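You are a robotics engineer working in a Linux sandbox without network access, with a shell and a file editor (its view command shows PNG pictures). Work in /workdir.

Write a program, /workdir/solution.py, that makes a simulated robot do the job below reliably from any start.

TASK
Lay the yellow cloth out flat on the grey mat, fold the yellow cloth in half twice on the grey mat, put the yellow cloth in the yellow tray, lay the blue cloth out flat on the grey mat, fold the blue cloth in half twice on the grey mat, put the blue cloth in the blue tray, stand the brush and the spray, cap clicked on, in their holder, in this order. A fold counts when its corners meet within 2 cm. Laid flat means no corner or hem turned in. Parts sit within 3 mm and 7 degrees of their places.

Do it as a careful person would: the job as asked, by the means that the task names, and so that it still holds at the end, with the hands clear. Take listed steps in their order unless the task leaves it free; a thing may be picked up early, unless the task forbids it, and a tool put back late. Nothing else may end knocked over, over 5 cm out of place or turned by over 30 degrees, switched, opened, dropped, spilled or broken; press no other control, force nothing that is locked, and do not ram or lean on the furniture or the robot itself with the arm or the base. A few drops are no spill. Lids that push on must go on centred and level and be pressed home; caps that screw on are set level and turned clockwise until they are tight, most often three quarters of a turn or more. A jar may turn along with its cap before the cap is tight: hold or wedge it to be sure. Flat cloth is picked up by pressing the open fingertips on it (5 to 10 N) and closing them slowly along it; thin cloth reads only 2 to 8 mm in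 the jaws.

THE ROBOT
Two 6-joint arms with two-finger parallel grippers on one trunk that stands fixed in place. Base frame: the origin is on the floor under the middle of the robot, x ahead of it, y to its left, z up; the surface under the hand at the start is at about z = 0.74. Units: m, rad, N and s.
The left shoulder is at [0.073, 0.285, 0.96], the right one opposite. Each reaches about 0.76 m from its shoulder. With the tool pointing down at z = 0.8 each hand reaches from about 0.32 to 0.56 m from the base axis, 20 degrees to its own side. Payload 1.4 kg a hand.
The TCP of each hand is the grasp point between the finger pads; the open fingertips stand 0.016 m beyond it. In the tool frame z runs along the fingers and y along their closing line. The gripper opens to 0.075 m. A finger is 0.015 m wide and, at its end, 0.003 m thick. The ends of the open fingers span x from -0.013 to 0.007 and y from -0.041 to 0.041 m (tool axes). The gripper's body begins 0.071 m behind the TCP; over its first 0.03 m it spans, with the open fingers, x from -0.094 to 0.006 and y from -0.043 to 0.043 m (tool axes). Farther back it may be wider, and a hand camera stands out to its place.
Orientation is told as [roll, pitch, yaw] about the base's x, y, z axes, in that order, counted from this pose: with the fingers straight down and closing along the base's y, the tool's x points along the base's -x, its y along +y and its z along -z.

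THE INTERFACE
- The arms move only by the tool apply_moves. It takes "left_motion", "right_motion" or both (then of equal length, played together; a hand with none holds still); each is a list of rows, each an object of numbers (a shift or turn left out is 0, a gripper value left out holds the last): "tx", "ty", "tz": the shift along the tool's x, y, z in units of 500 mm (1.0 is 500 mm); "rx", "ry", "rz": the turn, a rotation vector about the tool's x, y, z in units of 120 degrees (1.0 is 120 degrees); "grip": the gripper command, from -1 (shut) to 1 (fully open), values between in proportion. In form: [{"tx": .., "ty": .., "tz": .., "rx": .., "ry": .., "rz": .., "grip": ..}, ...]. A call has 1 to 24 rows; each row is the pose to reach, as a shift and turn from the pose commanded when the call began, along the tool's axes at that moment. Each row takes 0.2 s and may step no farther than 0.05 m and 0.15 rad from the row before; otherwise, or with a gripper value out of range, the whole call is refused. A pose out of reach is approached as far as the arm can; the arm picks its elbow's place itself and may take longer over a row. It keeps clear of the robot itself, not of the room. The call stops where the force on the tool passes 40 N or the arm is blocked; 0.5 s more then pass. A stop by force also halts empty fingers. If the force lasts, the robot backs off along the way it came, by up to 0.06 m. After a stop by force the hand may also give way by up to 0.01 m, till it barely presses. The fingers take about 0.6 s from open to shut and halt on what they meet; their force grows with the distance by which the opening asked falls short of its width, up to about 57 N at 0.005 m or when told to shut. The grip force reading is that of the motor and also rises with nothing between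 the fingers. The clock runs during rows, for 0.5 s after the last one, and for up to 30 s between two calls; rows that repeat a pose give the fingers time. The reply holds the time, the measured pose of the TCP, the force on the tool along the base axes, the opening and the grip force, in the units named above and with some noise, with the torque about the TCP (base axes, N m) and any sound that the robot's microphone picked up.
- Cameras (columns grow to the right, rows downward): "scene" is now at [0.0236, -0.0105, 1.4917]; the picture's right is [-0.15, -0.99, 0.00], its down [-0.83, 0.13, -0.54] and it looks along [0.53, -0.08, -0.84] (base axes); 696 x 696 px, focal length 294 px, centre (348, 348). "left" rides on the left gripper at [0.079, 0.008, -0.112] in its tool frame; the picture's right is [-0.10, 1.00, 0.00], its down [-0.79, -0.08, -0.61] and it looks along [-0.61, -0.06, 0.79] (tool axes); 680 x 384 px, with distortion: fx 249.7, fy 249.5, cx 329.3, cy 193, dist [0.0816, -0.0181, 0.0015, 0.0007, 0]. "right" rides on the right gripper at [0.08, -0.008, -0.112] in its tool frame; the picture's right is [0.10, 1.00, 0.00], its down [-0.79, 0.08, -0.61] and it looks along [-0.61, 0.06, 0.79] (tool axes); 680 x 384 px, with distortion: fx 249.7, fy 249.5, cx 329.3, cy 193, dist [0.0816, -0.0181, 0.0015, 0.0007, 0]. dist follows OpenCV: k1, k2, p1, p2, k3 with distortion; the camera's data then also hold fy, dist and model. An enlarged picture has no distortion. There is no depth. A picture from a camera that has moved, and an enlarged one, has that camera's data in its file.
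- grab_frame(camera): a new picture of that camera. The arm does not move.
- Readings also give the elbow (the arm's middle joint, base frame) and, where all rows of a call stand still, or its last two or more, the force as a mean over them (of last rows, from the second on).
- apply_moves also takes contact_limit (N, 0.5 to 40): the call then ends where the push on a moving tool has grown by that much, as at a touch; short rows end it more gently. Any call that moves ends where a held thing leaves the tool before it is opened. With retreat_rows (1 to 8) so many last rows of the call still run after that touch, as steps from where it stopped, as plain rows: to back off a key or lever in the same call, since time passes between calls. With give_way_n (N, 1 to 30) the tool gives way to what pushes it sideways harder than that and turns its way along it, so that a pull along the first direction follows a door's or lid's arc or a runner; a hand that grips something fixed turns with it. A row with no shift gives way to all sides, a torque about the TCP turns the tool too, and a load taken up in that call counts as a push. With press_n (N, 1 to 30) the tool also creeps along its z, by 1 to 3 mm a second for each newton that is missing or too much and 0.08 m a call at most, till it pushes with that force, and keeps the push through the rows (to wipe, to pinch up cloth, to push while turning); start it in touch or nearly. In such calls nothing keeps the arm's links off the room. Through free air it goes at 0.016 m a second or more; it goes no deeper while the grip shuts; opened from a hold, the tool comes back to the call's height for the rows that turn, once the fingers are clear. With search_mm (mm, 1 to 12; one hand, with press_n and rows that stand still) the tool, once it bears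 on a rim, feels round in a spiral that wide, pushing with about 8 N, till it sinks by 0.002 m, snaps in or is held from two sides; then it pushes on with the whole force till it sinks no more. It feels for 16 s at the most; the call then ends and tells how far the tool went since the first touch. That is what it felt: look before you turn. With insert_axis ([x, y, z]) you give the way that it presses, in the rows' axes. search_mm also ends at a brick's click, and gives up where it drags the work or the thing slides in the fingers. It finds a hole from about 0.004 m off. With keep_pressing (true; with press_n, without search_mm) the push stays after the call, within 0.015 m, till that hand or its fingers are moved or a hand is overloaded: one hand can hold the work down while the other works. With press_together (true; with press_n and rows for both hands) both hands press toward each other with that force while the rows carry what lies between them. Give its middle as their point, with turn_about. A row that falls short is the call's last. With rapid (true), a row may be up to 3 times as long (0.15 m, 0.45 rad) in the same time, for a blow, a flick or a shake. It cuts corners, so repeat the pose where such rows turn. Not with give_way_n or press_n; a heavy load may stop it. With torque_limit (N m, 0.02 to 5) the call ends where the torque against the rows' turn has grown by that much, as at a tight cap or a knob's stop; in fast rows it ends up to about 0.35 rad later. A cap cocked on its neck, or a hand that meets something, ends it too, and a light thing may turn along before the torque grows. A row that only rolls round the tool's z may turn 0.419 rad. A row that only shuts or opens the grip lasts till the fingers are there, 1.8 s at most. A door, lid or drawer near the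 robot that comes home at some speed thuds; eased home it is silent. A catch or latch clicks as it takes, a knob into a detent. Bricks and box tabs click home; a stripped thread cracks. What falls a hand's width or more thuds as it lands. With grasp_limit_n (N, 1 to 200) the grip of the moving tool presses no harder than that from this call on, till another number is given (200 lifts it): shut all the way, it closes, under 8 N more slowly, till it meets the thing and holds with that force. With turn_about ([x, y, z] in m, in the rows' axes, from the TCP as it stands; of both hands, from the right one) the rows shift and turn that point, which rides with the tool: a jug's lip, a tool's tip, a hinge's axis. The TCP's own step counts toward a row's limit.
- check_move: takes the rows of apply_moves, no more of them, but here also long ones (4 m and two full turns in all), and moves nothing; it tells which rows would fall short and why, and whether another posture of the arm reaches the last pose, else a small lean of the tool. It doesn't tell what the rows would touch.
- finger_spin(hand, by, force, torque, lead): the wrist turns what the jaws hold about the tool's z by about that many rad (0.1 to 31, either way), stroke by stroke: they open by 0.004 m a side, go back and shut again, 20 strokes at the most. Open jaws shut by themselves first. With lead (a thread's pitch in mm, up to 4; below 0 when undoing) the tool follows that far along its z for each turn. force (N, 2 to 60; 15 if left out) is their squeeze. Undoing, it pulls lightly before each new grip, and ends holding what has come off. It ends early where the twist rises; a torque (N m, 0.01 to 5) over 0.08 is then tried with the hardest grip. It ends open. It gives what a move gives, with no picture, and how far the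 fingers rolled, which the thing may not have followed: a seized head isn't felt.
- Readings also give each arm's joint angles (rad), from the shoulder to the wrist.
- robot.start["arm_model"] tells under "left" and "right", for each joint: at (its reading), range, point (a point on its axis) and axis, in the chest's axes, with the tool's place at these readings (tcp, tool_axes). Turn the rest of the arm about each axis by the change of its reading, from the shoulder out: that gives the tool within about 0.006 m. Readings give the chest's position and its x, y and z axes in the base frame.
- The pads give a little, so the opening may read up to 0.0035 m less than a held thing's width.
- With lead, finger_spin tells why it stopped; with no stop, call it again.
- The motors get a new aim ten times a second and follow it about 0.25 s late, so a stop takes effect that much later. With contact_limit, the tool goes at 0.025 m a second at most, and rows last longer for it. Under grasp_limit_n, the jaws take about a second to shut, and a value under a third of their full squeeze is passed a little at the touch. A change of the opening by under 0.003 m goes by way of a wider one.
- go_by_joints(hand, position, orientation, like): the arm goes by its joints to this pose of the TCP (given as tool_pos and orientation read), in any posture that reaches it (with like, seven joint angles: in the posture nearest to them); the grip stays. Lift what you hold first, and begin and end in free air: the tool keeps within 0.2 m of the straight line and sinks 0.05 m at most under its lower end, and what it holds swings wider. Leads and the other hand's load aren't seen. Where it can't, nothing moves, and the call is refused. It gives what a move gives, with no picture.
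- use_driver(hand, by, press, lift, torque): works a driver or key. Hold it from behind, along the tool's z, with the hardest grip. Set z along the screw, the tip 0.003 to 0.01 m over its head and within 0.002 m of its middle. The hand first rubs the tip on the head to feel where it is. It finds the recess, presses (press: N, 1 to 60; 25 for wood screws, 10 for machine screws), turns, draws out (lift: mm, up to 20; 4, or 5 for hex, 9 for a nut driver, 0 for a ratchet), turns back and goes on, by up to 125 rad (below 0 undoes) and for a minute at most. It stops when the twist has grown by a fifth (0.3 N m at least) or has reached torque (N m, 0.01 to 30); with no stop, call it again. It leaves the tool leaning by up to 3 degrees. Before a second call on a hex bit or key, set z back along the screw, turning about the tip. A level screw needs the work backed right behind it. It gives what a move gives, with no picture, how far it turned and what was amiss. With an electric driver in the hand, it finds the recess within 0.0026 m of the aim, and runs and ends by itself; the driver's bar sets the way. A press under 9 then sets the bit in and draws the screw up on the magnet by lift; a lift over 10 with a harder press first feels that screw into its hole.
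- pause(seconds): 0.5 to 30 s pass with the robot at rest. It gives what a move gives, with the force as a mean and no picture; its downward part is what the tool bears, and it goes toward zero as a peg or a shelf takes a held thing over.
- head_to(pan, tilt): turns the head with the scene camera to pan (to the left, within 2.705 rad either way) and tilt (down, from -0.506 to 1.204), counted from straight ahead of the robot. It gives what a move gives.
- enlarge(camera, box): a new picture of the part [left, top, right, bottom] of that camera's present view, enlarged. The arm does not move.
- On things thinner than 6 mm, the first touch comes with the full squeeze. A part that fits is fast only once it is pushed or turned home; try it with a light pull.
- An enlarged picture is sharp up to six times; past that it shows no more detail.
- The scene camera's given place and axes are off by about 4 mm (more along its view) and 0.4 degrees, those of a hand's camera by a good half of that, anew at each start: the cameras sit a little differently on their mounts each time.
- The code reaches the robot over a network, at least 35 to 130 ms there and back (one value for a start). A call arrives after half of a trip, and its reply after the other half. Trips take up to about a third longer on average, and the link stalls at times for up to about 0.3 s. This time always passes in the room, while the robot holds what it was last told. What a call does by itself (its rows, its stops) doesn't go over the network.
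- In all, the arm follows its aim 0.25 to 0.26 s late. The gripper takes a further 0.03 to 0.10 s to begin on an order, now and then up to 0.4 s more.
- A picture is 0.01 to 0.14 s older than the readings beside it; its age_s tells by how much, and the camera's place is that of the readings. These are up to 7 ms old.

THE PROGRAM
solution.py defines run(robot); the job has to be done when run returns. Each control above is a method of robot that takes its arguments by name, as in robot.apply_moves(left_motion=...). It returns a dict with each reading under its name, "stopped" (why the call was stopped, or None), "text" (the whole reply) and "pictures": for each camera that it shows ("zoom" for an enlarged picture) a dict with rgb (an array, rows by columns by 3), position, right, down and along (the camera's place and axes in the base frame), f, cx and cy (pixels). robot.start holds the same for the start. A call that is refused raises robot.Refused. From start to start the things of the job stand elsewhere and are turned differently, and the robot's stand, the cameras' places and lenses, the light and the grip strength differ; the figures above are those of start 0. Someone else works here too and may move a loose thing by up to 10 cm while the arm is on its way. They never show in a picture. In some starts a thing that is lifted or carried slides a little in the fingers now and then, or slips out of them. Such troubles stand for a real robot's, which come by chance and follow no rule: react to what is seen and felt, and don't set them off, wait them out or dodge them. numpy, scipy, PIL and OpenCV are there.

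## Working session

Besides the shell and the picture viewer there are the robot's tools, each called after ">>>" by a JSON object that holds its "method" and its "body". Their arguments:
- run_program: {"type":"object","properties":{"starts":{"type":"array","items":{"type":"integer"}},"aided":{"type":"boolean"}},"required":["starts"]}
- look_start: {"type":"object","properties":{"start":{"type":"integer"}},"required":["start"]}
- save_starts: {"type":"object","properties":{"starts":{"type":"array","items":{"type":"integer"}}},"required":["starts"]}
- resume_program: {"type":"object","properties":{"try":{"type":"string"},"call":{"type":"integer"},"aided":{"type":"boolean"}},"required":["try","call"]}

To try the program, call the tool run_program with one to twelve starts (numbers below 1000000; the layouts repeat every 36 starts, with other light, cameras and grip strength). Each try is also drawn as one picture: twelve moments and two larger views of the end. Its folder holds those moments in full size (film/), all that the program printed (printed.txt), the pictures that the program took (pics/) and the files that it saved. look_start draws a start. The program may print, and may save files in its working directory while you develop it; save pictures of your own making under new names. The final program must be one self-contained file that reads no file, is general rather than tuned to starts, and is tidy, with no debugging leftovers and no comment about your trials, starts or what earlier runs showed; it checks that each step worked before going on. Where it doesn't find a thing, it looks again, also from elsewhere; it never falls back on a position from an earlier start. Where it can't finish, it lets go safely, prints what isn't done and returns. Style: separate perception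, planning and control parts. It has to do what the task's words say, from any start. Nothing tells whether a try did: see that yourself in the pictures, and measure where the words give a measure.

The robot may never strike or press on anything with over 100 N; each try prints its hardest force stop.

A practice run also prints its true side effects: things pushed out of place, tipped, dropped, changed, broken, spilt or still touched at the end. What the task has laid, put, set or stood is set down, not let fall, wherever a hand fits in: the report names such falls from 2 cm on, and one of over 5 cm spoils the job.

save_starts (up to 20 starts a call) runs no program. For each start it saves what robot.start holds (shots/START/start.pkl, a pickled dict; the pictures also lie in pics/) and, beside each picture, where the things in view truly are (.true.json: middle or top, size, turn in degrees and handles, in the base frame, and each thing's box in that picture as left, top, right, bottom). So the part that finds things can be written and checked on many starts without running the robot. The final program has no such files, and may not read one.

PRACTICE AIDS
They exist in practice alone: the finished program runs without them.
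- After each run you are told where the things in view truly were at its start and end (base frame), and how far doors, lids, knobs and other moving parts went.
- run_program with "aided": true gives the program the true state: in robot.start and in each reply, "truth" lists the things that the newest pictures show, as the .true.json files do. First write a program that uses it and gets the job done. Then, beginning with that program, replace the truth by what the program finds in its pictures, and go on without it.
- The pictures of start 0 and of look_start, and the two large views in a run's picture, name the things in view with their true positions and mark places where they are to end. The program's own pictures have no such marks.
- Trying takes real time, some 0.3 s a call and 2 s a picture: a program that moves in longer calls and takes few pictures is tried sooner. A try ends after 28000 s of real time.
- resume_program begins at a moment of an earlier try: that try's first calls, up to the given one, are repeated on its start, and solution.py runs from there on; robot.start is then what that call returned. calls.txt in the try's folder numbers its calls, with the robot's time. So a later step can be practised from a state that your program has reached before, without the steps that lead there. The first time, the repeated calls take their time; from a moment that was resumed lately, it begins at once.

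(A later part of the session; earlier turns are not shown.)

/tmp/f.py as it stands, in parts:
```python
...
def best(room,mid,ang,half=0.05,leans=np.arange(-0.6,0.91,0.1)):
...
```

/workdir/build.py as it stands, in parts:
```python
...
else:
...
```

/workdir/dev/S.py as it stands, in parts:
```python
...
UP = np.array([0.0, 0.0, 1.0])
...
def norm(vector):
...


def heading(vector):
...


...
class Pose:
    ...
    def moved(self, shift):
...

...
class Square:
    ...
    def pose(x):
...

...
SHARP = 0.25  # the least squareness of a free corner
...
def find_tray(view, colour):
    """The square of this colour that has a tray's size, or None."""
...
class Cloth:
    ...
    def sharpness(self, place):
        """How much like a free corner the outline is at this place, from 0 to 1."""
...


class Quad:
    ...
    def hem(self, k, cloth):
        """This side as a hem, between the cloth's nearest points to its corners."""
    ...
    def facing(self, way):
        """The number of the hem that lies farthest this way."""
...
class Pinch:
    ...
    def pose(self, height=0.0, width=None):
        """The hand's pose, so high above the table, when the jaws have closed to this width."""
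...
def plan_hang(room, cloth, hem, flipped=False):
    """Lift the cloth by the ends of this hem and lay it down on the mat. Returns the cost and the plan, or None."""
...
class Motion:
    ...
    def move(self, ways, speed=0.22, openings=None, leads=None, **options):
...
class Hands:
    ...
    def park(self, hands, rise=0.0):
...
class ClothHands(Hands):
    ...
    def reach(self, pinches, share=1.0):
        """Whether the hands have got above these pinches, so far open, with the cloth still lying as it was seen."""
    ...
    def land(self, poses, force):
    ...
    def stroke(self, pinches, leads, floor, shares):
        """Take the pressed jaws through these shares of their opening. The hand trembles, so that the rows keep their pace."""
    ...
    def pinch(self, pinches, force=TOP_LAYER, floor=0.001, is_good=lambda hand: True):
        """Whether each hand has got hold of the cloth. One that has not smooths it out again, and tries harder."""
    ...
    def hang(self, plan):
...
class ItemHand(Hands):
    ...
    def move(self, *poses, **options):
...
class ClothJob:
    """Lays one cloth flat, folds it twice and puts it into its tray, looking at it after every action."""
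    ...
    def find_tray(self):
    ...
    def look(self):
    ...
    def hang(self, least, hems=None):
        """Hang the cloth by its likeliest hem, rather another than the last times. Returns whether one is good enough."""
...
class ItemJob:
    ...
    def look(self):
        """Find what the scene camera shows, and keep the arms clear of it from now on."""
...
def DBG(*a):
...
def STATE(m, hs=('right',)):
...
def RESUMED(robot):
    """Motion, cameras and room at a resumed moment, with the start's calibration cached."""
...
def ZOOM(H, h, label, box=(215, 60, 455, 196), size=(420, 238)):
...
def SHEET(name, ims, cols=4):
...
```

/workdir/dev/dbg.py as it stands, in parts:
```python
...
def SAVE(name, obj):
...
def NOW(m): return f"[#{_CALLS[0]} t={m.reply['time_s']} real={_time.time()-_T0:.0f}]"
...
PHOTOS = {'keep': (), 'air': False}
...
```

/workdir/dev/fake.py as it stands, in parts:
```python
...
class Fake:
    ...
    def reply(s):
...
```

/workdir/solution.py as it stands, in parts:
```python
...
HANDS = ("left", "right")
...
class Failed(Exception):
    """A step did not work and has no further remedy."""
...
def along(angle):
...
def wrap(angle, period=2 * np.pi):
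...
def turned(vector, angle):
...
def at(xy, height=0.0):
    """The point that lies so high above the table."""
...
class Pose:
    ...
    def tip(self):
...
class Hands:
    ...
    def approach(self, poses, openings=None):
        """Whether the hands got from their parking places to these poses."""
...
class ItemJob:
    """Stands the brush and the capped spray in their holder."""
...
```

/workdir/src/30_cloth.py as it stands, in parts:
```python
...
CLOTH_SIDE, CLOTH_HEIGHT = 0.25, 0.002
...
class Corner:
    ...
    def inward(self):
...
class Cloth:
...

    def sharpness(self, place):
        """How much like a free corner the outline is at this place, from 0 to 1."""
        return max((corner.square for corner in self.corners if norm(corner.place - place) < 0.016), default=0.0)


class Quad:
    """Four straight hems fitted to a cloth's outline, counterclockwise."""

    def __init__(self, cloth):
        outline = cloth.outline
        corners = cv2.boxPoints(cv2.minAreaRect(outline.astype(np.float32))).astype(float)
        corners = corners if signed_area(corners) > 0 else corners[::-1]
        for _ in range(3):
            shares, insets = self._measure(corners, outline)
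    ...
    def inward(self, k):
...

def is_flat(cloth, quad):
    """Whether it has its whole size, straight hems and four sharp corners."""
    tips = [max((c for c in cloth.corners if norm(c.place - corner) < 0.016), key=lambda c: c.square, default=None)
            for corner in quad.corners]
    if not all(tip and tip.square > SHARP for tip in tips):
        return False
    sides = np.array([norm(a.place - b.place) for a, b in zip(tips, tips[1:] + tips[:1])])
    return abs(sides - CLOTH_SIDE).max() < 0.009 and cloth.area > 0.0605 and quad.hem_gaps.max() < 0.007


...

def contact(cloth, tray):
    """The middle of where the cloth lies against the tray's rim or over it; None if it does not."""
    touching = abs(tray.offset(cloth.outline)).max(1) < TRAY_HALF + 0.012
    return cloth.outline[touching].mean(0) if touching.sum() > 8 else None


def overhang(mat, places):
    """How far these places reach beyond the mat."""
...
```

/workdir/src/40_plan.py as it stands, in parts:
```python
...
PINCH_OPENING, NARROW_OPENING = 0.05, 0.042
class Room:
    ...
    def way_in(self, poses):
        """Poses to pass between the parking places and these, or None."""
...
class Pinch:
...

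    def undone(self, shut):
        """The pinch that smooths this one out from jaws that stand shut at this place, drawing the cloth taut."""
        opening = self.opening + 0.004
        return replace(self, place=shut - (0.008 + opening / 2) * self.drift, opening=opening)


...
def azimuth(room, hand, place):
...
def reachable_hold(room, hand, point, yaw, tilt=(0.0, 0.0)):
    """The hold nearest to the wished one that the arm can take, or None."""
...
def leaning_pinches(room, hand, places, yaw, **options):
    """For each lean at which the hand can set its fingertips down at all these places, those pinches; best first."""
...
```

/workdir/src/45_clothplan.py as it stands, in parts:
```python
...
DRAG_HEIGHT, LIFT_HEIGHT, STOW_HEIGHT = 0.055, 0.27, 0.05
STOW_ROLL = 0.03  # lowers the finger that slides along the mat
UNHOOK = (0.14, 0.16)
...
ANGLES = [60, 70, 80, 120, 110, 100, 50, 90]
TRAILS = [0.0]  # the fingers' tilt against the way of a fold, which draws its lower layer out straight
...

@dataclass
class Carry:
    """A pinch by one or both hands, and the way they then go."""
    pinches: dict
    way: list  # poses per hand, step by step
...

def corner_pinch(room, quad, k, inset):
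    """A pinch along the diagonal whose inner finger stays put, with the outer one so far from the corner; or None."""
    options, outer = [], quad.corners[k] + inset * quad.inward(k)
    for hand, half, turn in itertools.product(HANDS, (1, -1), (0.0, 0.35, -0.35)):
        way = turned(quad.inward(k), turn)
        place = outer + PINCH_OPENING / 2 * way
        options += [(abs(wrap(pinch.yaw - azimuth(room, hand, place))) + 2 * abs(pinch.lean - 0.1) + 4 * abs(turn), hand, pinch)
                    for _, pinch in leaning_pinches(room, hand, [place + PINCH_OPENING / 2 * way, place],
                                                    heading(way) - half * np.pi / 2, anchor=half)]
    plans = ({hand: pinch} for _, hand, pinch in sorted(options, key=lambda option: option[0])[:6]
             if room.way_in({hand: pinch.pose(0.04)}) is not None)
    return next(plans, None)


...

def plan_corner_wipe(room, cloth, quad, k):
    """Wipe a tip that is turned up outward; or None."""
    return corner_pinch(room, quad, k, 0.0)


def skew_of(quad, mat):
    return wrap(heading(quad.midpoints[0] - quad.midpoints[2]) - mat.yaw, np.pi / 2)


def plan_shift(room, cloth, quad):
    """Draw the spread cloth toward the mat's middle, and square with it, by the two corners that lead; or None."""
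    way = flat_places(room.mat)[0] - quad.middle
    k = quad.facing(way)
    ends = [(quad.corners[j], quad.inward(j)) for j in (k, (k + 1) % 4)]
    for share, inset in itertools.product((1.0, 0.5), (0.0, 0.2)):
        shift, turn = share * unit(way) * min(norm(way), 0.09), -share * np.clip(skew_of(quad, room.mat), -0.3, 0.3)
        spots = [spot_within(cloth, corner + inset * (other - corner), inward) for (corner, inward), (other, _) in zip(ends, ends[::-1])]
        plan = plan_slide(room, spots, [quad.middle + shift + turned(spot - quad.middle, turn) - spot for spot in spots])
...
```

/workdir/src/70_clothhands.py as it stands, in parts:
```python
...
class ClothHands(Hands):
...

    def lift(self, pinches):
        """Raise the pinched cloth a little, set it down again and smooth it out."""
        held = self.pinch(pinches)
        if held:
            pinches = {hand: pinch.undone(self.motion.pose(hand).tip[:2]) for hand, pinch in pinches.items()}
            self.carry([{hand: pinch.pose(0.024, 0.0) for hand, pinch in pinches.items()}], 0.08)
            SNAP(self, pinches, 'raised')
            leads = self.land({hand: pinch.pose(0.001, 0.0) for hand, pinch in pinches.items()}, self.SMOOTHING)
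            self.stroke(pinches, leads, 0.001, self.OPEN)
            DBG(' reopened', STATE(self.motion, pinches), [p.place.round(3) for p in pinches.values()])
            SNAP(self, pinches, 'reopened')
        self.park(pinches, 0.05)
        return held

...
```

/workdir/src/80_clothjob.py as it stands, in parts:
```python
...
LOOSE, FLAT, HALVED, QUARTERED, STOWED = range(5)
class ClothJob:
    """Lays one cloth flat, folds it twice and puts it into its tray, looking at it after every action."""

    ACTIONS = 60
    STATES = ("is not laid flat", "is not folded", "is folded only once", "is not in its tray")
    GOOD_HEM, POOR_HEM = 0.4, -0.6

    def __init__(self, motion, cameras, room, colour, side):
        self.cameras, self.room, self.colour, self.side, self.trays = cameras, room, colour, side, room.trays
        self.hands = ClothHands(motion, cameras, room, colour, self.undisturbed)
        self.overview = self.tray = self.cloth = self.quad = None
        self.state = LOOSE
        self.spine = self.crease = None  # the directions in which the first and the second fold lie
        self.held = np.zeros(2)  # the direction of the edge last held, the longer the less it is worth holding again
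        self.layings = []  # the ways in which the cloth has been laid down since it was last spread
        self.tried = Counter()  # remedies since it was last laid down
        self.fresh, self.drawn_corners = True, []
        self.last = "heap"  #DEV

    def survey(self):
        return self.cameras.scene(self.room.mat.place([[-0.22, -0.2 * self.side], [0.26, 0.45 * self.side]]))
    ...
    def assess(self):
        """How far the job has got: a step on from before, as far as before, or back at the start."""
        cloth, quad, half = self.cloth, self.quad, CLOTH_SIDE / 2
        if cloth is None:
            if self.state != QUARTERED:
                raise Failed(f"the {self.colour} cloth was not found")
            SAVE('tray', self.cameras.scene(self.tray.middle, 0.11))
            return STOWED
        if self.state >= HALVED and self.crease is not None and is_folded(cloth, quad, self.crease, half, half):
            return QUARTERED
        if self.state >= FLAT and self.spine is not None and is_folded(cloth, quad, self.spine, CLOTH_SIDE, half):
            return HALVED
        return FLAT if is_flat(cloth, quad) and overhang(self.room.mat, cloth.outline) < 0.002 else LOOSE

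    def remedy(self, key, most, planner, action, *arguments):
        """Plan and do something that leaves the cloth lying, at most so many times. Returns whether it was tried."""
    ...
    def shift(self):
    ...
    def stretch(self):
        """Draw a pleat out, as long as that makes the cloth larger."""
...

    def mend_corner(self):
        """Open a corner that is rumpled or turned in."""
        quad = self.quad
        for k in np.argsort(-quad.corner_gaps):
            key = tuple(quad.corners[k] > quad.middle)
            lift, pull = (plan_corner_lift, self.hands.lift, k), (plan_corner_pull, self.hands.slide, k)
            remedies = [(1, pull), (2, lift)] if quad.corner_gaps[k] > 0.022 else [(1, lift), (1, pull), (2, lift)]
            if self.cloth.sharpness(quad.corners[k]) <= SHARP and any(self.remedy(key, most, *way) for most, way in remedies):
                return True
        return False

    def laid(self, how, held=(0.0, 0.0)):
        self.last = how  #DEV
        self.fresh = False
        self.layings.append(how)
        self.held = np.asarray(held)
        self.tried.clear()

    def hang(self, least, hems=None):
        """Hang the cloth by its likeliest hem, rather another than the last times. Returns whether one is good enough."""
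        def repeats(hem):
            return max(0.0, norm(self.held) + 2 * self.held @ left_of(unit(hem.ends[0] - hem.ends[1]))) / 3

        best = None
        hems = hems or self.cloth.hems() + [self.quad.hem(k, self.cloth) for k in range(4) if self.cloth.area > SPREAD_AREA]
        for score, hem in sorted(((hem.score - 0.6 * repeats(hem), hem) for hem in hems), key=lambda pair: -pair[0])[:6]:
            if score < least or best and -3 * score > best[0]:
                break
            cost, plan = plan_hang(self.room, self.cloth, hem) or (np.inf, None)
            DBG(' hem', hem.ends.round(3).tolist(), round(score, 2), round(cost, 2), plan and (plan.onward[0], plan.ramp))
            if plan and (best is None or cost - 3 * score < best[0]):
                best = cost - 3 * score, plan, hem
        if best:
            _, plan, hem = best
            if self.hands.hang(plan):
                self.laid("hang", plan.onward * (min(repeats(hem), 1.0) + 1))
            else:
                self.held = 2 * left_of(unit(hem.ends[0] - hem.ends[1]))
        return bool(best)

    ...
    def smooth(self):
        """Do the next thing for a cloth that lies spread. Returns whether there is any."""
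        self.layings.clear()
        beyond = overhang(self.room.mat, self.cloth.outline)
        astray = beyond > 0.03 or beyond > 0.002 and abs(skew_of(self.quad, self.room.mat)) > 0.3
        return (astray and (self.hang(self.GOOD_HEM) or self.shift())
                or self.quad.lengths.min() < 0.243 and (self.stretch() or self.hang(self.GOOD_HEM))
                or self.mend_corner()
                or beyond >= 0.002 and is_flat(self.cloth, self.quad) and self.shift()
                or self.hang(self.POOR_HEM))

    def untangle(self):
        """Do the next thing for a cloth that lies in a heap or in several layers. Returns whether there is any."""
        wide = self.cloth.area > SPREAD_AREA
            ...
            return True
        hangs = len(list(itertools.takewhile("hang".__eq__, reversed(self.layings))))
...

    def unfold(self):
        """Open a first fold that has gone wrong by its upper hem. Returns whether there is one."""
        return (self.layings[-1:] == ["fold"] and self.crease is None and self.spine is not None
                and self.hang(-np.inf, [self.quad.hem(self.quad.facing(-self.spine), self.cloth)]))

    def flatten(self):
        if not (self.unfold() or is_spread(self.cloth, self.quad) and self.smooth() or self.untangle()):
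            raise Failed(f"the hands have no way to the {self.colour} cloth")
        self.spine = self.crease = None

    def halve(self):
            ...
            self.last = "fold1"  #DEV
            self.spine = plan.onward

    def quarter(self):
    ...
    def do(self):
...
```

View /tmp/a.png

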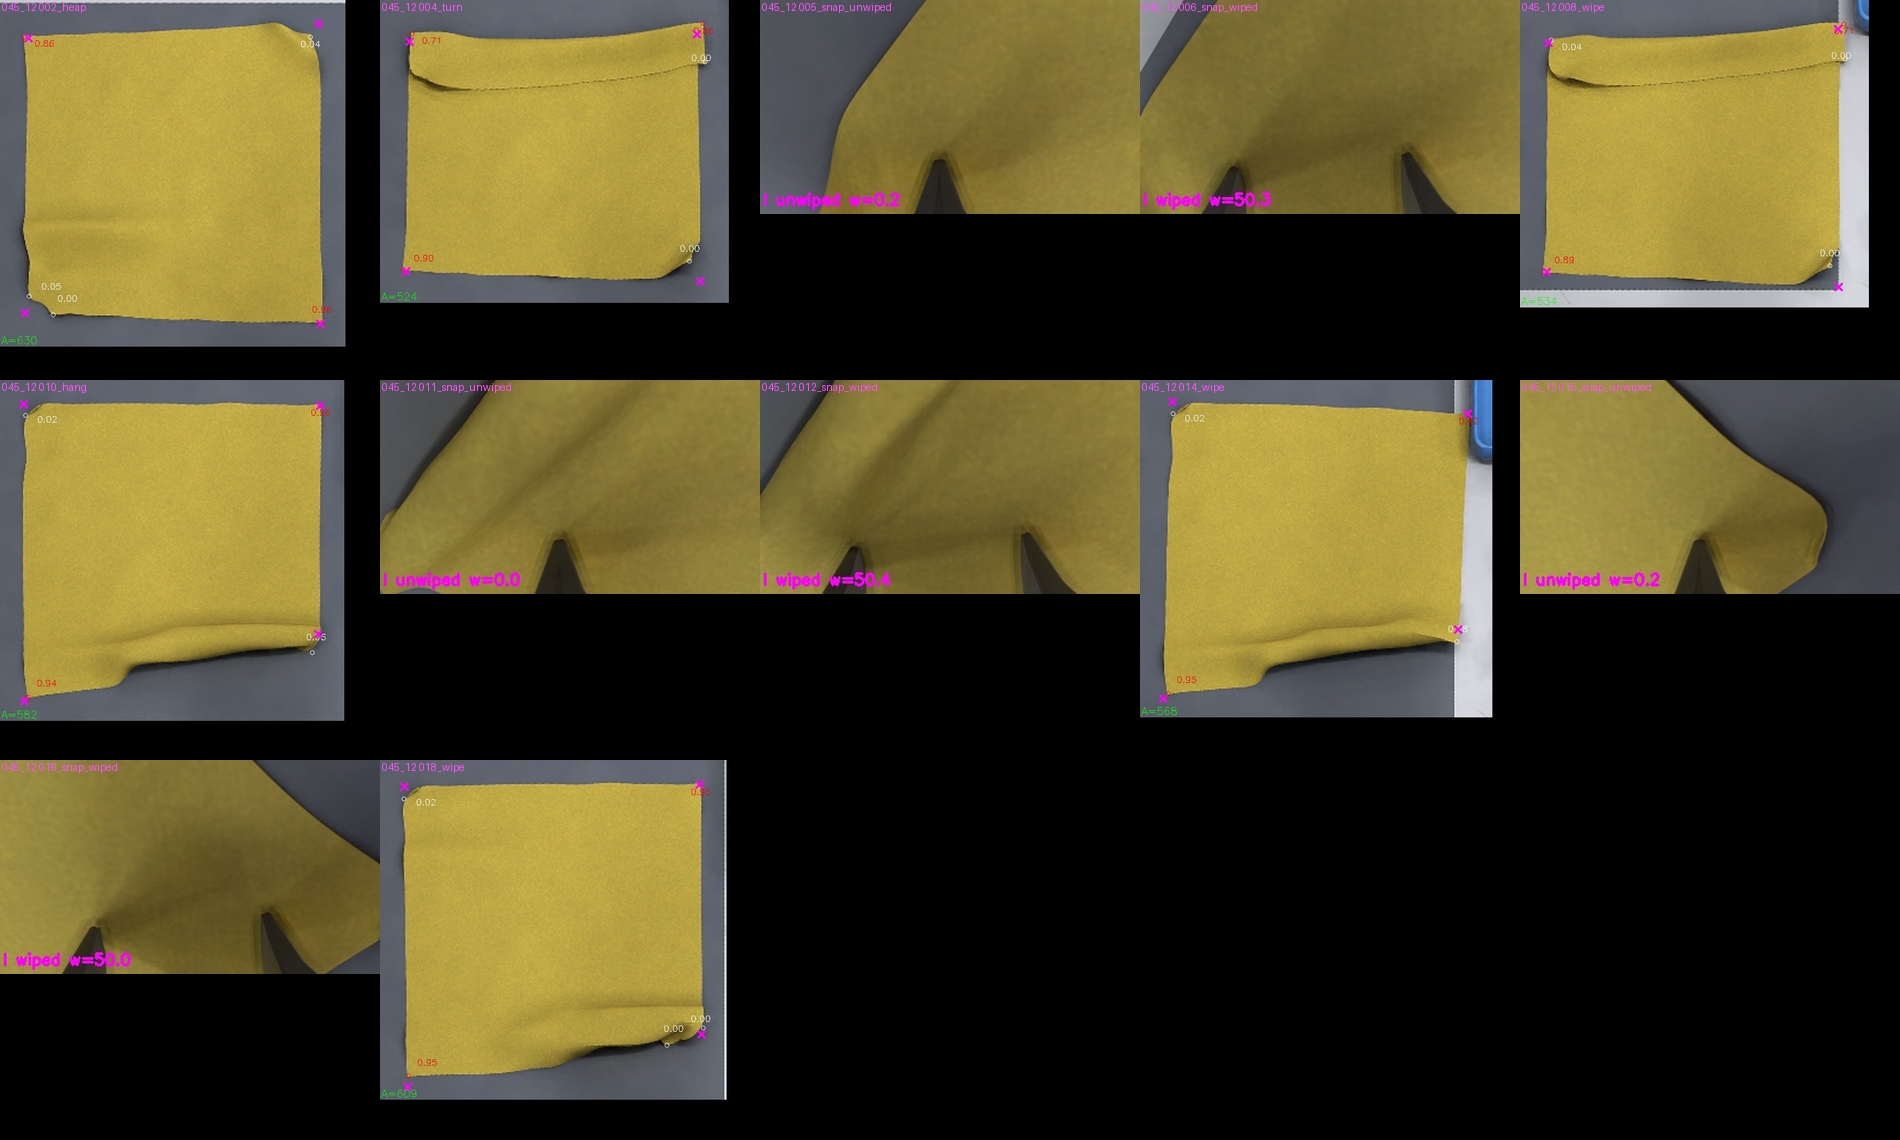

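```bash
cd /workdir && python3 - <<'E'
def sub(f, a, b, n=1):
    s=open(f).read(); assert s.count(a)>=1, (f,a); open(f,'w').write(s.replace(a,b) if n==0 else s.replace(a,b,n))
f='src/45_clothplan.py'
sub(f,'def corner_pinch(room, quad, k, inset):','def corner_pinch(room, quad, k, inset, roll=0.0):')
sub(f,'heading(way) - half * np.pi / 2, anchor=half)]','heading(way) - half * np.pi / 2, anchor=half, roll=-half * roll)]')
sub(f,'return corner_pinch(room, quad, k, 0.0)','return corner_pinch(room, quad, k, 0.0, WIPE_ROLL)')
sub(f,'STOW_ROLL = 0.03','WIPE_ROLL = 0.09  # lifts the finger that wipes\nSTOW_ROLL = 0.03')
E
cat > dev/e22.py <<'E'
def DEV_HOOK(job): pass
def bad(job): return [k for k in range(4) if job.cloth.sharpness(job.quad.corners[k]) <= SHARP]
def wipe(job, k):
    p = plan_corner_wipe(job.room, job.cloth, job.quad, k); DBG('wipe', k, job.quad.corners[k].round(3), p and list(p))
    H = job.hands; (h, pinch), = p.items(); m = H.motion; box = (205, 75, 455, 216)
    H.reach(p, 0.0)
    leads = H.land({h: pinch.pose(0.001, 0.0)}, H.SMOOTHING); ims = [ZOOM(H, h, 'landed', box)]
    for part in (H.OPEN[:4], H.OPEN[4:6], H.OPEN[6:]):
        H.stroke(p, leads, 0.001, part); ims.append(ZOOM(H, h, 'open', box)); DBG(STATE(m, p))
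    m.move({h: [m.pose(h).moved(0.02 * UP)]}, speed=0.1); ims.append(ZOOM(H, h, 'up', box))
    SHEET('wipe', ims, 5); H.park(p, 0.04); job.last = 'wipe'; job.look()
def run(robot):
    try:
        m, c, room = RESUMED(robot)
        jobs = {cc: ClothJob(m, c, room, cc, s) for cc, s in (('yellow', 1), ('blue', -1))}
        for j in jobs.values(): j.find_tray()
        job = jobs['yellow']; job.look()
        e = max(job.quad.corners[bad(job)], key=lambda p: p[0])
        for _ in range(2):
            k = int(np.linalg.norm(job.quad.corners - e, axis=1).argmin())
            if k in bad(job): wipe(job, k)
    except Failed as e: DBG('FAILED', e)
    except Exception:
        import traceback; DBG(traceback.format_exc())
E
python3 build.py dev/e22.py
```

```text
(no output)
```

>>> {"method": "resume_program", "body": {"try": "033_start12", "call": 73}}

```text
start 12: the program ran to its end; ended at 125 s after 26 calls; force stops 0; side effects: none; picture: runs/046_start12/film.png
truly, at the start (base frame, m): yellow cloth middle [0.353, 0.289, 0.754]; grey mat top [0.433, 0.06, 0.74], turned -90.0 degrees; yellow tray top [0.573, 0.332, 0.744], turned -90.0 degrees; blue cloth middle [0.369, -0.241, 0.755]; blue tray top [0.573, -0.212, 0.744], turned -90.0 degrees; screen spray middle [0.317, -0.435, 0.786], turned 21.0 degrees; dust brush middle [0.304, -0.31, 0.787], turned 169.0 degrees; spray cap middle [0.384, -0.343, 0.754], turned -131.0 degrees; blue tray middle [0.573, -0.212, 0.75], turned -90.0 degrees
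truly, at the end (base frame, m): yellow cloth middle [0.451, 0.06, 0.741]; grey mat top [0.433, 0.06, 0.74], turned -90.0 degrees; yellow tray top [0.573, 0.332, 0.744], turned -90.0 degrees; blue cloth middle [0.369, -0.241, 0.755]; blue tray top [0.573, -0.212, 0.744], turned -90.0 degrees; screen spray middle [0.317, -0.435, 0.786], turned 21.0 degrees; dust brush middle [0.304, -0.31, 0.787], turned 169.0 degrees; spray cap middle [0.384, -0.343, 0.754], turned -131.0 degrees
```

```bash
cd /workdir; grep -v -E "carried|TRAY" runs/046_start12/log.txt | cut -c1-200; python3 - <<'E'
from PIL import Image; import glob
fs=sorted(glob.glob('/workdir/runs/046_start12/d*.jpg')); ims=[Image.open(f) for f in fs]
w=[i for i in ims if i.size[0]>1500]; o=[i.resize((450,450)) for i in ims if i.size[0]<=1500]
W=Image.new('RGB',(2100,238*len(w)+450))
for k,i in enumerate(w): W.paste(i,(0,238*k))
for k,i in enumerate(o): W.paste(i,(450*k,238*len(w)))
W.save('/tmp/a.png')
E
```

```text
/workdir/runs/046_start12 Square(middle=array([0.4358, 0.0608]), yaw=0.0) [#5 t=107.4 real=5]
SEEN yellow heap d002 A=630 len [257, 260, 253, 239] cgap [13, 1, 13, 1] hgap 3 tips [0.1, 1.0, 0.1, 0.9] over -20 [#9 t=107.4 real=12]
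wipe 2 [ 0.586 -0.066] ['right']
 landed 4.0 r [ 0.549 -0.032] z=0.5 tilt=-5.5 w=0.0 g=30 F=[-9. -6.  6.] t=114.8 #13 miss [[0.0, -0.5]]
r [ 0.559 -0.039] z=1.6 tilt=-4.7 w=25.0 g=0 F=[-7. -2.  6.] t=116.4 #16
r [ 0.563 -0.042] z=2.2 tilt=-4.3 w=38.0 g=0 F=[-6. -2.  7.] t=117.6 #18
r [ 0.567 -0.045] z=3.0 tilt=-4.6 w=50.2 g=0 F=[-2.  0.  6.] t=118.7 #20
SEEN yellow wipe d005 A=625 len [257, 257, 250, 240] cgap [14, 2, 9, 0] hgap 3 tips [0.0, 1.0, 0.3, 0.9] over -23 [#26 t=124.7 real=50]
```

View /tmp/a.png

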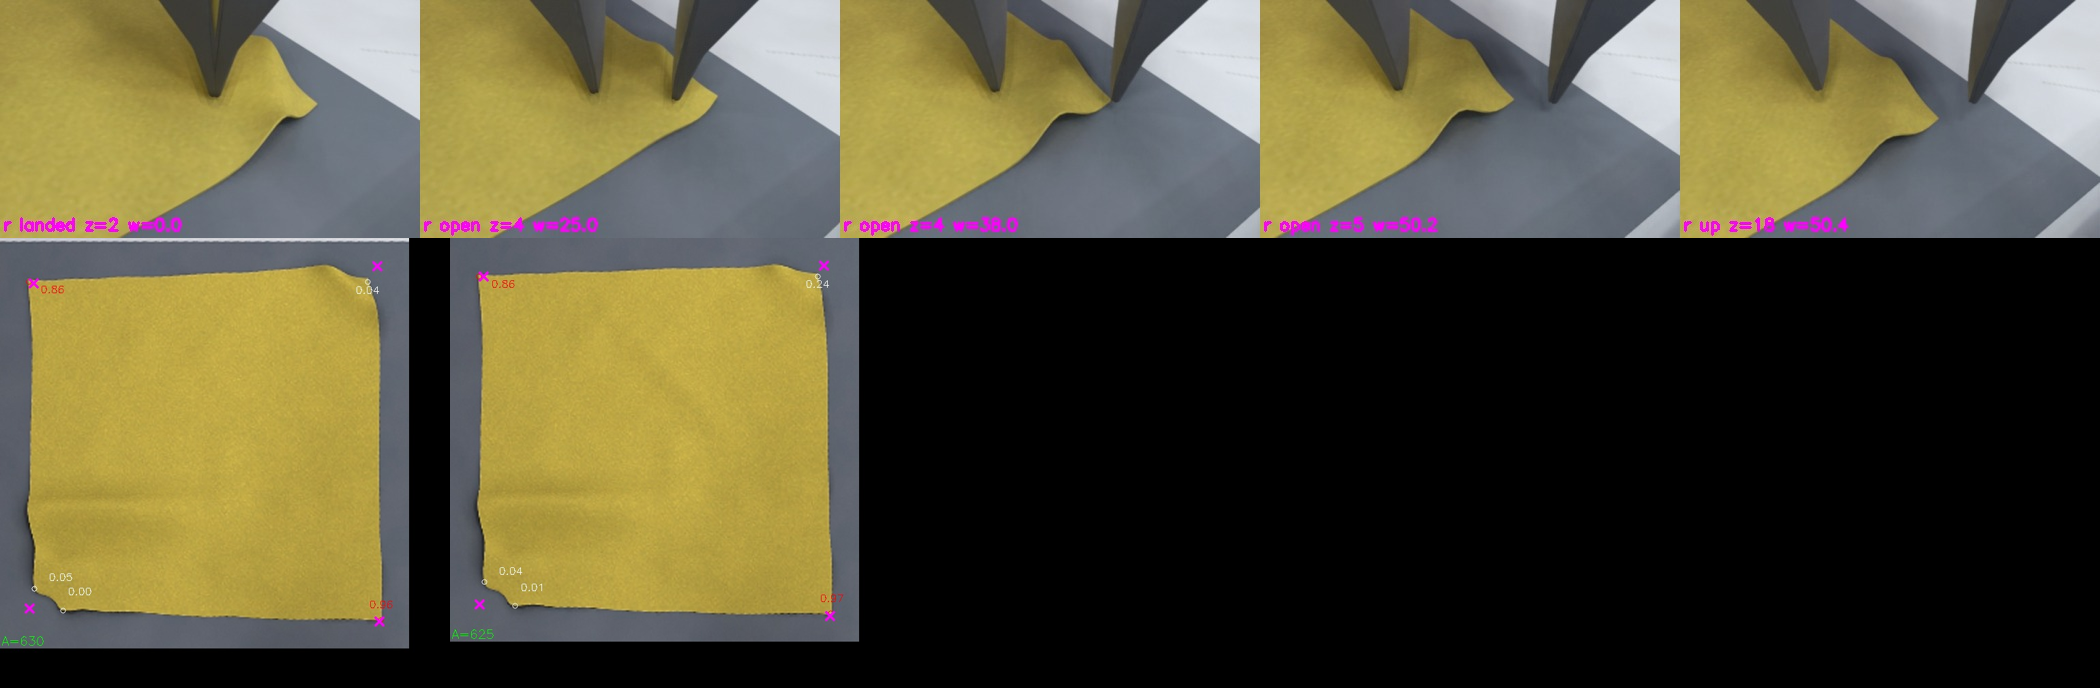

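```bash
cd /workdir && python3 - <<'E'
s=open('dev/e22.py').read()
a=s.index("        e = max("); b=s.index("    except Failed")
s=s[:a]+'''        k = job.quad.facing(np.array([1.0, 0.0]))
        plan = plan_hang(room, job.cloth, job.quad.hem(k, job.cloth), True)[1]; job.hands.hang(plan); job.last = 'turn'; job.look()
        k = job.quad.facing(-plan.onward); e = job.quad.corners[max((k, (k + 1) % 4), key=lambda j: job.quad.corner_gaps[j])]
        for _ in range(2):
            k = int(np.linalg.norm(job.quad.corners - e, axis=1).argmin())
            if k in bad(job): wipe(job, k)
'''+s[b:]
open('dev/e22.py','w').write(s)
E
python3 build.py dev/e22.py; cat > dev/wp.py <<'E'
from PIL import Image; import glob,sys
fs=sorted(glob.glob(f'/workdir/runs/{sys.argv[1]}/d*.jpg')); ims=[Image.open(f) for f in fs]
w=[i for i in ims if i.size[0]>1500]; o=[i.resize((420,420)) for i in ims if i.size[0]<=1500]
W=Image.new('RGB',(2100,238*len(w)+420))
for k,i in enumerate(w): W.paste(i,(0,238*k))
for k,i in enumerate(o): W.paste(i,(420*k,238*len(w)))
W.save('/tmp/a.png')
E
```

```text
(no output)
```

>>> {"method": "resume_program", "body": {"try": "033_start12", "call": 73}}

```text
start 12: the program ran to its end; ended at 152 s after 44 calls; force stops 0; side effects: none; picture: runs/047_start12/film.png
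truly, at the start (base frame, m): yellow cloth middle [0.353, 0.289, 0.754]; grey mat top [0.433, 0.06, 0.74], turned -90.0 degrees; yellow tray top [0.573, 0.332, 0.744], turned -90.0 degrees; blue cloth middle [0.369, -0.241, 0.755]; blue tray top [0.573, -0.212, 0.744], turned -90.0 degrees; screen spray middle [0.317, -0.435, 0.786], turned 21.0 degrees; dust brush middle [0.304, -0.31, 0.787], turned 169.0 degrees; spray cap middle [0.384, -0.343, 0.754], turned -131.0 degrees; blue tray middle [0.573, -0.212, 0.75], turned -90.0 degrees
truly, at the end (base frame, m): yellow cloth middle [0.435, 0.043, 0.742]; grey mat top [0.433, 0.06, 0.74], turned -90.0 degrees; yellow tray top [0.573, 0.332, 0.744], turned -90.0 degrees; blue cloth middle [0.369, -0.241, 0.755]; blue tray top [0.573, -0.212, 0.744], turned -90.0 degrees; screen spray middle [0.317, -0.435, 0.786], turned 21.0 degrees; dust brush middle [0.304, -0.31, 0.787], turned 169.0 degrees; spray cap middle [0.384, -0.343, 0.754], turned -131.0 degrees
```

```bash
cd /workdir; grep -v -E "carried|TRAY" runs/047_start12/log.txt | cut -c1-200; python3 dev/wp.py 047_start12
```

```text
/workdir/runs/047_start12 Square(middle=array([0.4358, 0.0608]), yaw=0.0) [#5 t=107.4 real=6]
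SEEN yellow heap d002 A=630 len [257, 260, 253, 239] cgap [13, 1, 13, 1] hgap 3 tips [0.1, 1.0, 0.1, 0.9] over -20 [#9 t=107.4 real=13]
 landed 7.0 l [0.541 0.174] z=2.0 tilt=0.3 w=50.2 g=0 F=[-1.  1.  6.] | r [ 0.54 -0.05] z=0.0 tilt=0.0 w=50.1 g=0 F=[ 5.  0. 10.] t=117.3 #15 miss [[-0.2, -1.8], [-0.5, 1.2]]
 closed l [0.54  0.176] z=2.1 tilt=0.2 w=1.7 g=59 F=[ 1. -1.  6.] | r [ 0.54  -0.048] z=0.0 tilt=0.2 w=2.0 g=59 F=[-4. -2.  9.] t=119.9 #16
 gap 0.23 0.232
SEEN yellow turn d004 A=514 len [251, 205, 258, 201] cgap [2, 7, 2, 8] hgap 8 tips [0.8, 1.0, 1.0, 0.1] over -24 [#25 t=133.8 real=77]
wipe 3 [0.552 0.173] ['left']
 landed 4.0 l [0.519 0.136] z=2.1 tilt=5.3 w=0.3 g=45 F=[-7.  3.  5.] t=141.8 #31 miss [[1.8, -1.5]]
l [0.526 0.144] z=3.2 tilt=4.6 w=25.1 g=0 F=[-7.  1.  6.] t=143.3 #34
l [0.529 0.148] z=3.6 tilt=4.3 w=37.2 g=1 F=[-1. -2.  5.] t=144.5 #36
l [0.532 0.151] z=3.9 tilt=4.4 w=50.0 g=0 F=[-7.  1.  5.] t=145.7 #38
SEEN yellow wipe d007 A=510 len [206, 256, 199, 251] cgap [7, 4, 2, 1] hgap 7 tips [1.0, 1.0, 1.0, 0.7] over -24 [#44 t=151.2 real=114]
```

View /tmp/a.png

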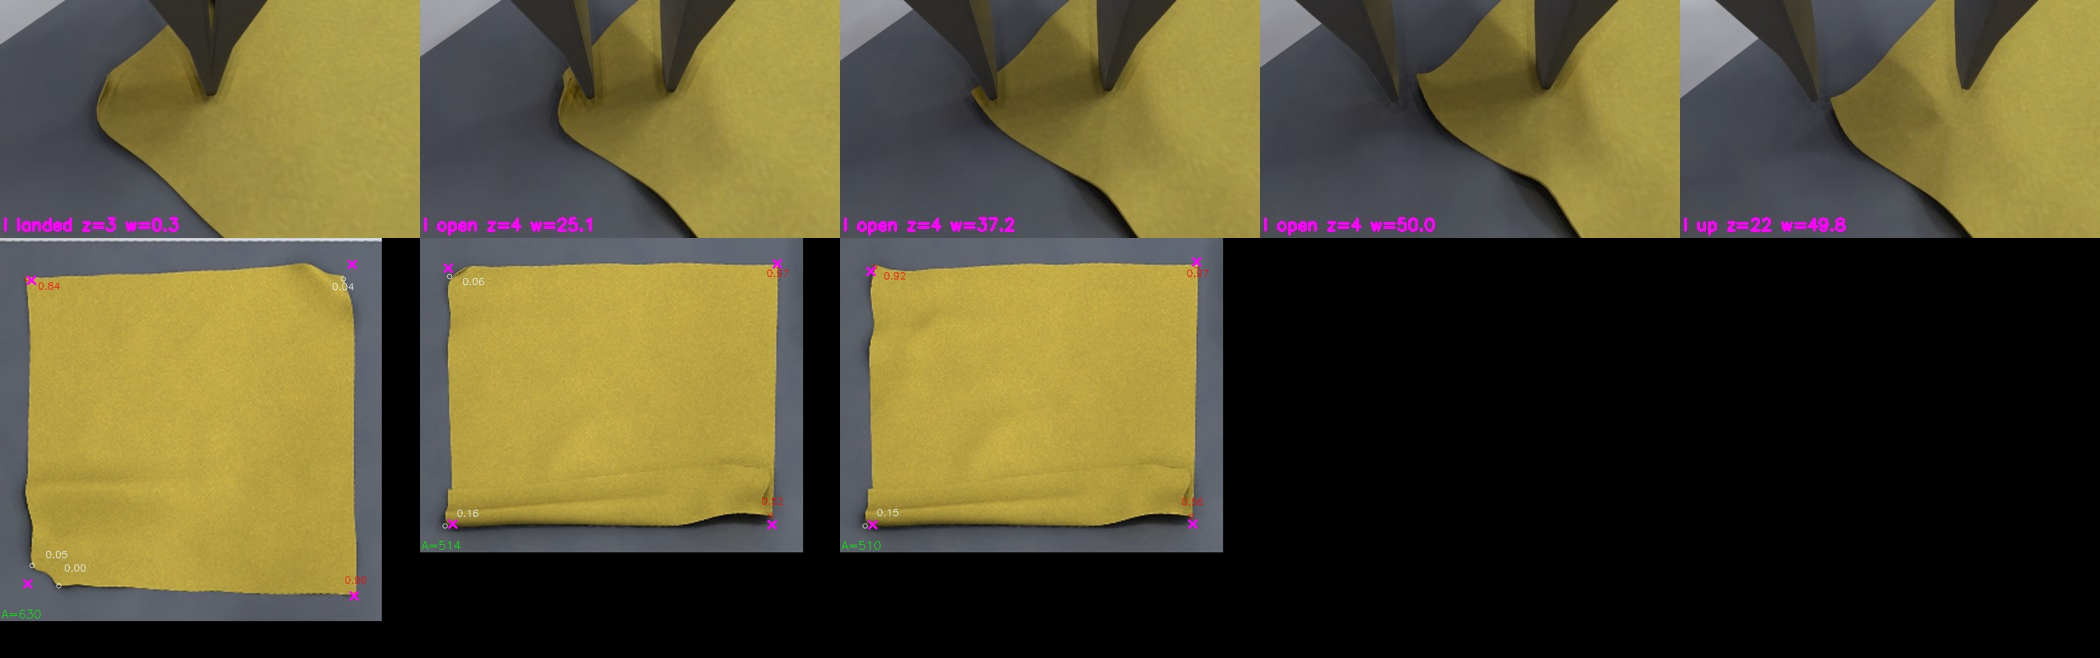

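```bash
cd /workdir
python3 - <<'E'
def sub(f, a, b, n=1):
    s=open(f).read(); assert s.count(a)>=1, (f,a); open(f,'w').write(s.replace(a,b) if n==0 else s.replace(a,b,n))
def cut(f, a, b, new=''):
    s=open(f).read(); i=s.index(a); j=s.index(b,i); open(f,'w').write(s[:i]+new+s[j:])
f='src/45_clothplan.py'
cut(f,'def corner_pinch(','def skew_of(','''def plan_corner_wipe(room, cloth, quad, k):
    """A pinch to open along the diagonal, one finger pinning the cloth and the other wiping a turned-up tip out; or None."""
    inset = max(PINCH_OPENING, 2 * quad.corner_gaps[k] + 0.02)
    options, opening = [], min(inset, 0.07)
    for hand, half, turn in itertools.product(HANDS, (1, -1), (0.0, 0.35, -0.35)):
        way = turned(quad.inward(k), turn)
        pinned = quad.corners[k] + inset * way
        rows = leaning_pinches(room, hand, [pinned, pinned - opening / 2 * way], heading(way) - half * np.pi / 2,
                               opening=opening, anchor=half, roll=-half * WIPE_HEIGHT / opening)
        options += [(abs(wrap(pinch.yaw - azimuth(room, hand, pinned))) + 2 * abs(pinch.lean - 0.1) + 4 * abs(turn), hand, pinch)
                    for _, pinch in rows]
    plans = ({hand: pinch} for _, hand, pinch in sorted(options, key=lambda option: option[0])[:6]
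             if room.way_in({hand: pinch.pose(0.04, 0.0)}) is not None)
    return next(plans, None)


''')
sub(f,'WIPE_ROLL = 0.09  # lifts the finger that wipes','WIPE_HEIGHT = 0.0045  # of the wiping finger at the end of its stroke')
f='src/70_clothhands.py'
cut(f,'    def lift(self, pinches):','    def wipe(')
f='src/40_plan.py'
cut(f,'''
    def undone(self, shut):''','''

@dataclass
class Hold''')
f='src/30_cloth.py'
cut(f,'    def sharpness(self, place):','class Quad:','''    def tip(self, place):
        """The sharp, free corner at this place, or None."""
        tips = [corner for corner in self.corners if norm(corner.place - place) < 0.016 and corner.square > SHARP]
        return max(tips, key=lambda corner: corner.square, default=None)


''')
cut(f,'def is_flat(','def contact(','''def has_full_size(cloth, quad):
    """Whether its hems are straight and of their whole length, whatever the tips are like."""
    ends = np.array([cloth.tip(corner).place if cloth.tip(corner) else corner for corner in quad.corners])
    sides = np.linalg.norm(ends - np.roll(ends, 1, 0), axis=1) - CLOTH_SIDE
    return sides.min() > -0.009 and sides.max() < 0.014 and cloth.area > 0.0605 and quad.hem_gaps.max() < 0.007


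def is_folded(cloth, quad, way, length, width):
    """Whether the outline is a clean rectangle, so long across this way and so wide along it."""
    sides = np.roll(quad.lengths, -quad.facing(way)) - [length, width] * 2
    return sides.min() > -0.012 and sides.max() < 0.015 and quad.corner_gaps.max() < 0.012 and quad.hem_gaps.max() < 0.009


''')
f='src/80_clothjob.py'
sub(f,'''        self.fresh, self.drawn_corners = True, []
''','''        self.fresh, self.drawn_corners = True, []
        self.free_hem = None  # the direction of the hem to hang it by, when it has been turned over or folded badly
        self.turns, self.smoothings = 0, 0  # how often it has been turned over, and hung from lying spread since
''')
sub(f,'''        return FLAT if is_flat(cloth, quad) and overhang(self.room.mat, cloth.outline) < 0.002 else LOOSE
''','''        return FLAT if self.is_flat() and overhang(self.room.mat, cloth.outline) < 0.002 else LOOSE

    def corner_key(self, k):
        return tuple(self.quad.corners[k] > self.quad.middle)

    def bad_corners(self):
        """The corners that may be turned in, the worst first. One that stays a little blunt when wiped only arches."""
        gaps, blunt = self.quad.corner_gaps, self.BLUNT * (1 if self.turns < self.MOST_TURNS else 2)
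        return [k for k in np.argsort(-gaps) if not self.cloth.tip(self.quad.corners[k])
                and not (gaps[k] < blunt and self.tried[plan_corner_wipe, self.corner_key(k)])]

    def is_flat(self):
        return has_full_size(self.cloth, self.quad) and not self.bad_corners()
''')
sub(f,'''    GOOD_HEM, POOR_HEM = 0.4, -0.6
''','''    GOOD_HEM, POOR_HEM = 0.4, -0.6
    BLUNT, TIP = 0.009, 0.022  # the most that is missing of a corner that arches, and of one whose tip alone is turned in
    MOST_TURNS = 3
''')
cut(f,'    def mend_corner(self):','    def laid(','''    def mend_corners(self, corners):
        """Pull a rumpled corner out, or wipe a tip open that is turned up."""
        return any(self.quad.corner_gaps[k] > self.TIP and self.remedy(self.corner_key(k), 1, plan_corner_pull, self.hands.slide, k)
                   or self.remedy(self.corner_key(k), 1, plan_corner_wipe, self.hands.wipe, k) for k in corners)

    def turn_over(self):
        """Lay the cloth on its other face, where a tip that is turned under can be wiped. Returns whether that is due."""
        bad = self.bad_corners()
        if not bad or self.tried["missed"] > 1 or self.smoothings < 2 and (self.quad.corner_gaps[bad[0]] > self.TIP
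                                                                          or not has_full_size(self.cloth, self.quad)):
            return False
        plans = (plan_hang(self.room, self.cloth, self.quad.hem((bad[0] + k) % 4, self.cloth), True) for k in (1, 2))
        _, plan = min(filter(None, plans), key=lambda option: option[0], default=(None, None))
        if plan and self.lay(plan, "turn"):
            self.free_hem, self.turns, self.smoothings = -plan.onward, self.turns + 1, 0
        return bool(plan)

    def lay(self, plan, how, held=(0.0, 0.0)):
        """Whether the hands have hung the cloth and laid it down by this plan."""
        done = self.hands.hang(plan)
        if done:
            self.laid(how, held)
        else:
            self.tried["missed"] += 1
        return done

''')
sub(f,'''        self.fresh = False
''','''        self.fresh, self.free_hem = False, None
''')
sub(f,'''            if score < least or best and -3 * score > best[0]:''','''            if score < least or self.tried["missed"] > 2 or best and -3 * score > best[0]:''')
sub(f,'''            if self.hands.hang(plan):
                self.laid("hang", plan.onward * (min(repeats(hem), 1.0) + 1))
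            else:
                self.held''','''            if not self.lay(plan, "hang", plan.onward * (min(repeats(hem), 1.0) + 1)):
                self.held''')
cut(f,'''        return (astray and (self.hang''','''    def untangle''','''        return (astray and (self.rehang(self.GOOD_HEM) or self.shift())
                or self.quad.lengths.min() < 0.243 and (self.stretch() or self.smoothings < 2 and self.rehang(self.GOOD_HEM))
                or self.mend_corners(self.bad_corners())
                or beyond >= 0.002 and self.is_flat() and self.shift()
                or self.turn_over()
                or self.rehang(self.POOR_HEM))

    def rehang(self, least):
        hung = self.hang(least)
        self.smoothings += hung
        return hung

''')
cut(f,'    def unfold(self):','    def flatten(','''    def unfold(self):
        """Hang a cloth that has been turned over, or folded badly once, by its free hem. Returns whether it has one."""
        if self.free_hem is None:
            return False
        k = self.quad.facing(self.free_hem)
        return (self.layings[-1:] == ["turn"] and self.mend_corners([j for j in self.bad_corners() if (j - k) % 4 < 2])
                or self.hang(-np.inf, [self.quad.hem(k, self.cloth)]))

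''')
sub(f,'''            self.spine = plan.onward
''','''            self.spine, self.free_hem = plan.onward, -plan.onward
''')
E
grep -n "sharpness\|is_flat\|undone" src/*.py dev/dbg.py | cut -c1-140
cat > dev/e23.py <<'E'
LIMIT = 420
LANES = {0: ('yellow', 'A'), 2: ('yellow', 'A'), 5: ('yellow', 'C'), 6: ('yellow', 'C'), 9: ('yellow', 'C'), 12: ('yellow', 'A'),
         1: ('blue', 'A'), 4: ('blue', 'A'), 7: ('blue', 'C'), 8: ('blue', 'C'), 24: ('blue', 'C'), 14: ('blue', 'A')}
def CORNER(job):
    """low close look at the open corner"""
    H = job.hands; q = job.quad; k = int(np.argmin(q.corners @ (job.spine + job.crease))); p = q.corners[k]; h = 'right' if job.side > 0 else 'left'
    for yaw in (heading(q.inward(k)), heading(q.inward(k)) - 0.4 * job.side):
        hold = reachable_hold(job.room, h, at(p + 0.01 * q.inward(k), 0.045), yaw, 0.45 * along(yaw))
        if hold and H.approach({h: hold.pose()}, {h: 0.07}):
            SAVE('corner', ZOOM(H, h, 'corner', (190, 20, 490, 190), (600, 340))); break
    H.park([h])
def DEV_HOOK(job):
    t = job.hands.motion.reply['time_s']
    if job.state == LOOSE and t > LIMIT - 110 and job.cloth.area > 0.058 and job.last[:4] != 'fold': job.state = FLAT; DBG('FORCED flat')
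    if job.state == LOOSE and job.last == 'fold1' and t > LIMIT - 150 and job.cloth.area < 0.036 and job.quad.hem_gaps.max() < 0.012: job.state = HALVED; DBG('FORCED halved')
    if job.state == LOOSE and job.last == 'fold2' and job.crease is not None and job.cloth.area < 0.02 and job.quad.hem_gaps.max() < 0.014: job.state = QUARTERED; DBG('FORCED quartered')
    if job.state == QUARTERED and job.last == 'fold2': CORNER(job)
    if t > LIMIT - 40 * (job.state == LOOSE): raise Failed('time')
    PHOTOS['keep'] = {LOOSE: (), FLAT: ('down',), HALVED: ('lifted', 'down'), QUARTERED: ('closed', 'down')}[job.state]; PHOTOS['air'] = job.state == HALVED
def run(robot):
    global TRAILS, ANGLES
    try:
        no = int(_os.getcwd().split('start')[-1].split('_')[0]); col, fv = LANES[no]
        if fv == 'C': TRAILS = [0.6, 0.0]; ANGLES = [110, 100, 120, 60, 70, 80]
        m, c, room = RESUMED(robot); DBG(LANES[no])
        jobs = {cc: ClothJob(m, c, room, cc, s) for cc, s in (('yellow', 1), ('blue', -1))}
        for j in jobs.values(): j.find_tray()
        ItemJob(m, c, room).look()
        jobs[col].do(); DBG('DONE', NOW(m))
        if m.reply['time_s'] < LIMIT - 100: jobs['blue' if col == 'yellow' else 'yellow'].do(); DBG('DONE', NOW(m))
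    except Failed as e: DBG('FAILED', e)
    except Exception:
        import traceback; DBG(traceback.format_exc())
E
python3 build.py dev/e23.py; cat dev/rooms.py; python3 -m pyflakes solution.py 2>&1 | head
```

```text
src/45_clothplan.py:105:    """The way down with this gap between the hands, and the pinches that are undone at its end; or None."""
src/80_clothjob.py:72:        return FLAT if self.is_flat() and overhang(self.room.mat, cloth.outline) < 0.002 else LOOSE
src/80_clothjob.py:83:    def is_flat(self):
src/80_clothjob.py:199:                or beyond >= 0.002 and self.is_flat() and self.shift()
import sys,glob,pickle; sys.path.insert(0,'/workdir/dev')
from S import *
class _M: pass
def room_of(run,things=True):
    d=pickle.load(open(f'/workdir/runs/{run}/cal.pk','rb')); arms={h:Arm(h) for h in HANDS}
    for h in HANDS: arms[h].errors=d[h]
    room=Room(arms,Square(*d['mat']))
    room.trays={c:Square(room.mat.place([0.14,s*0.272]),0.0) for c,s in (('yellow',1),('blue',-1))}
    if things:
        for c,t in room.trays.items(): room.things[c+' tray']=rim_balls(t)
        j=ItemJob.__new__(ItemJob); j.room=room; j.holder=None; j.bodies={}; j.view=LOAD(sorted(glob.glob(f'/workdir/runs/{run}/d*_items.pk'))[0]); j.note(j.view); j.enter()
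    return room
def cloth_of(f):
    v=LOAD(f); col='yellow' if colour_mask(v,'yellow').sum()>colour_mask(v,'blue').sum() else 'blue'; c=find_cloth(v,col); return c,Quad(c)
python3.13: No module named pyflakes
```

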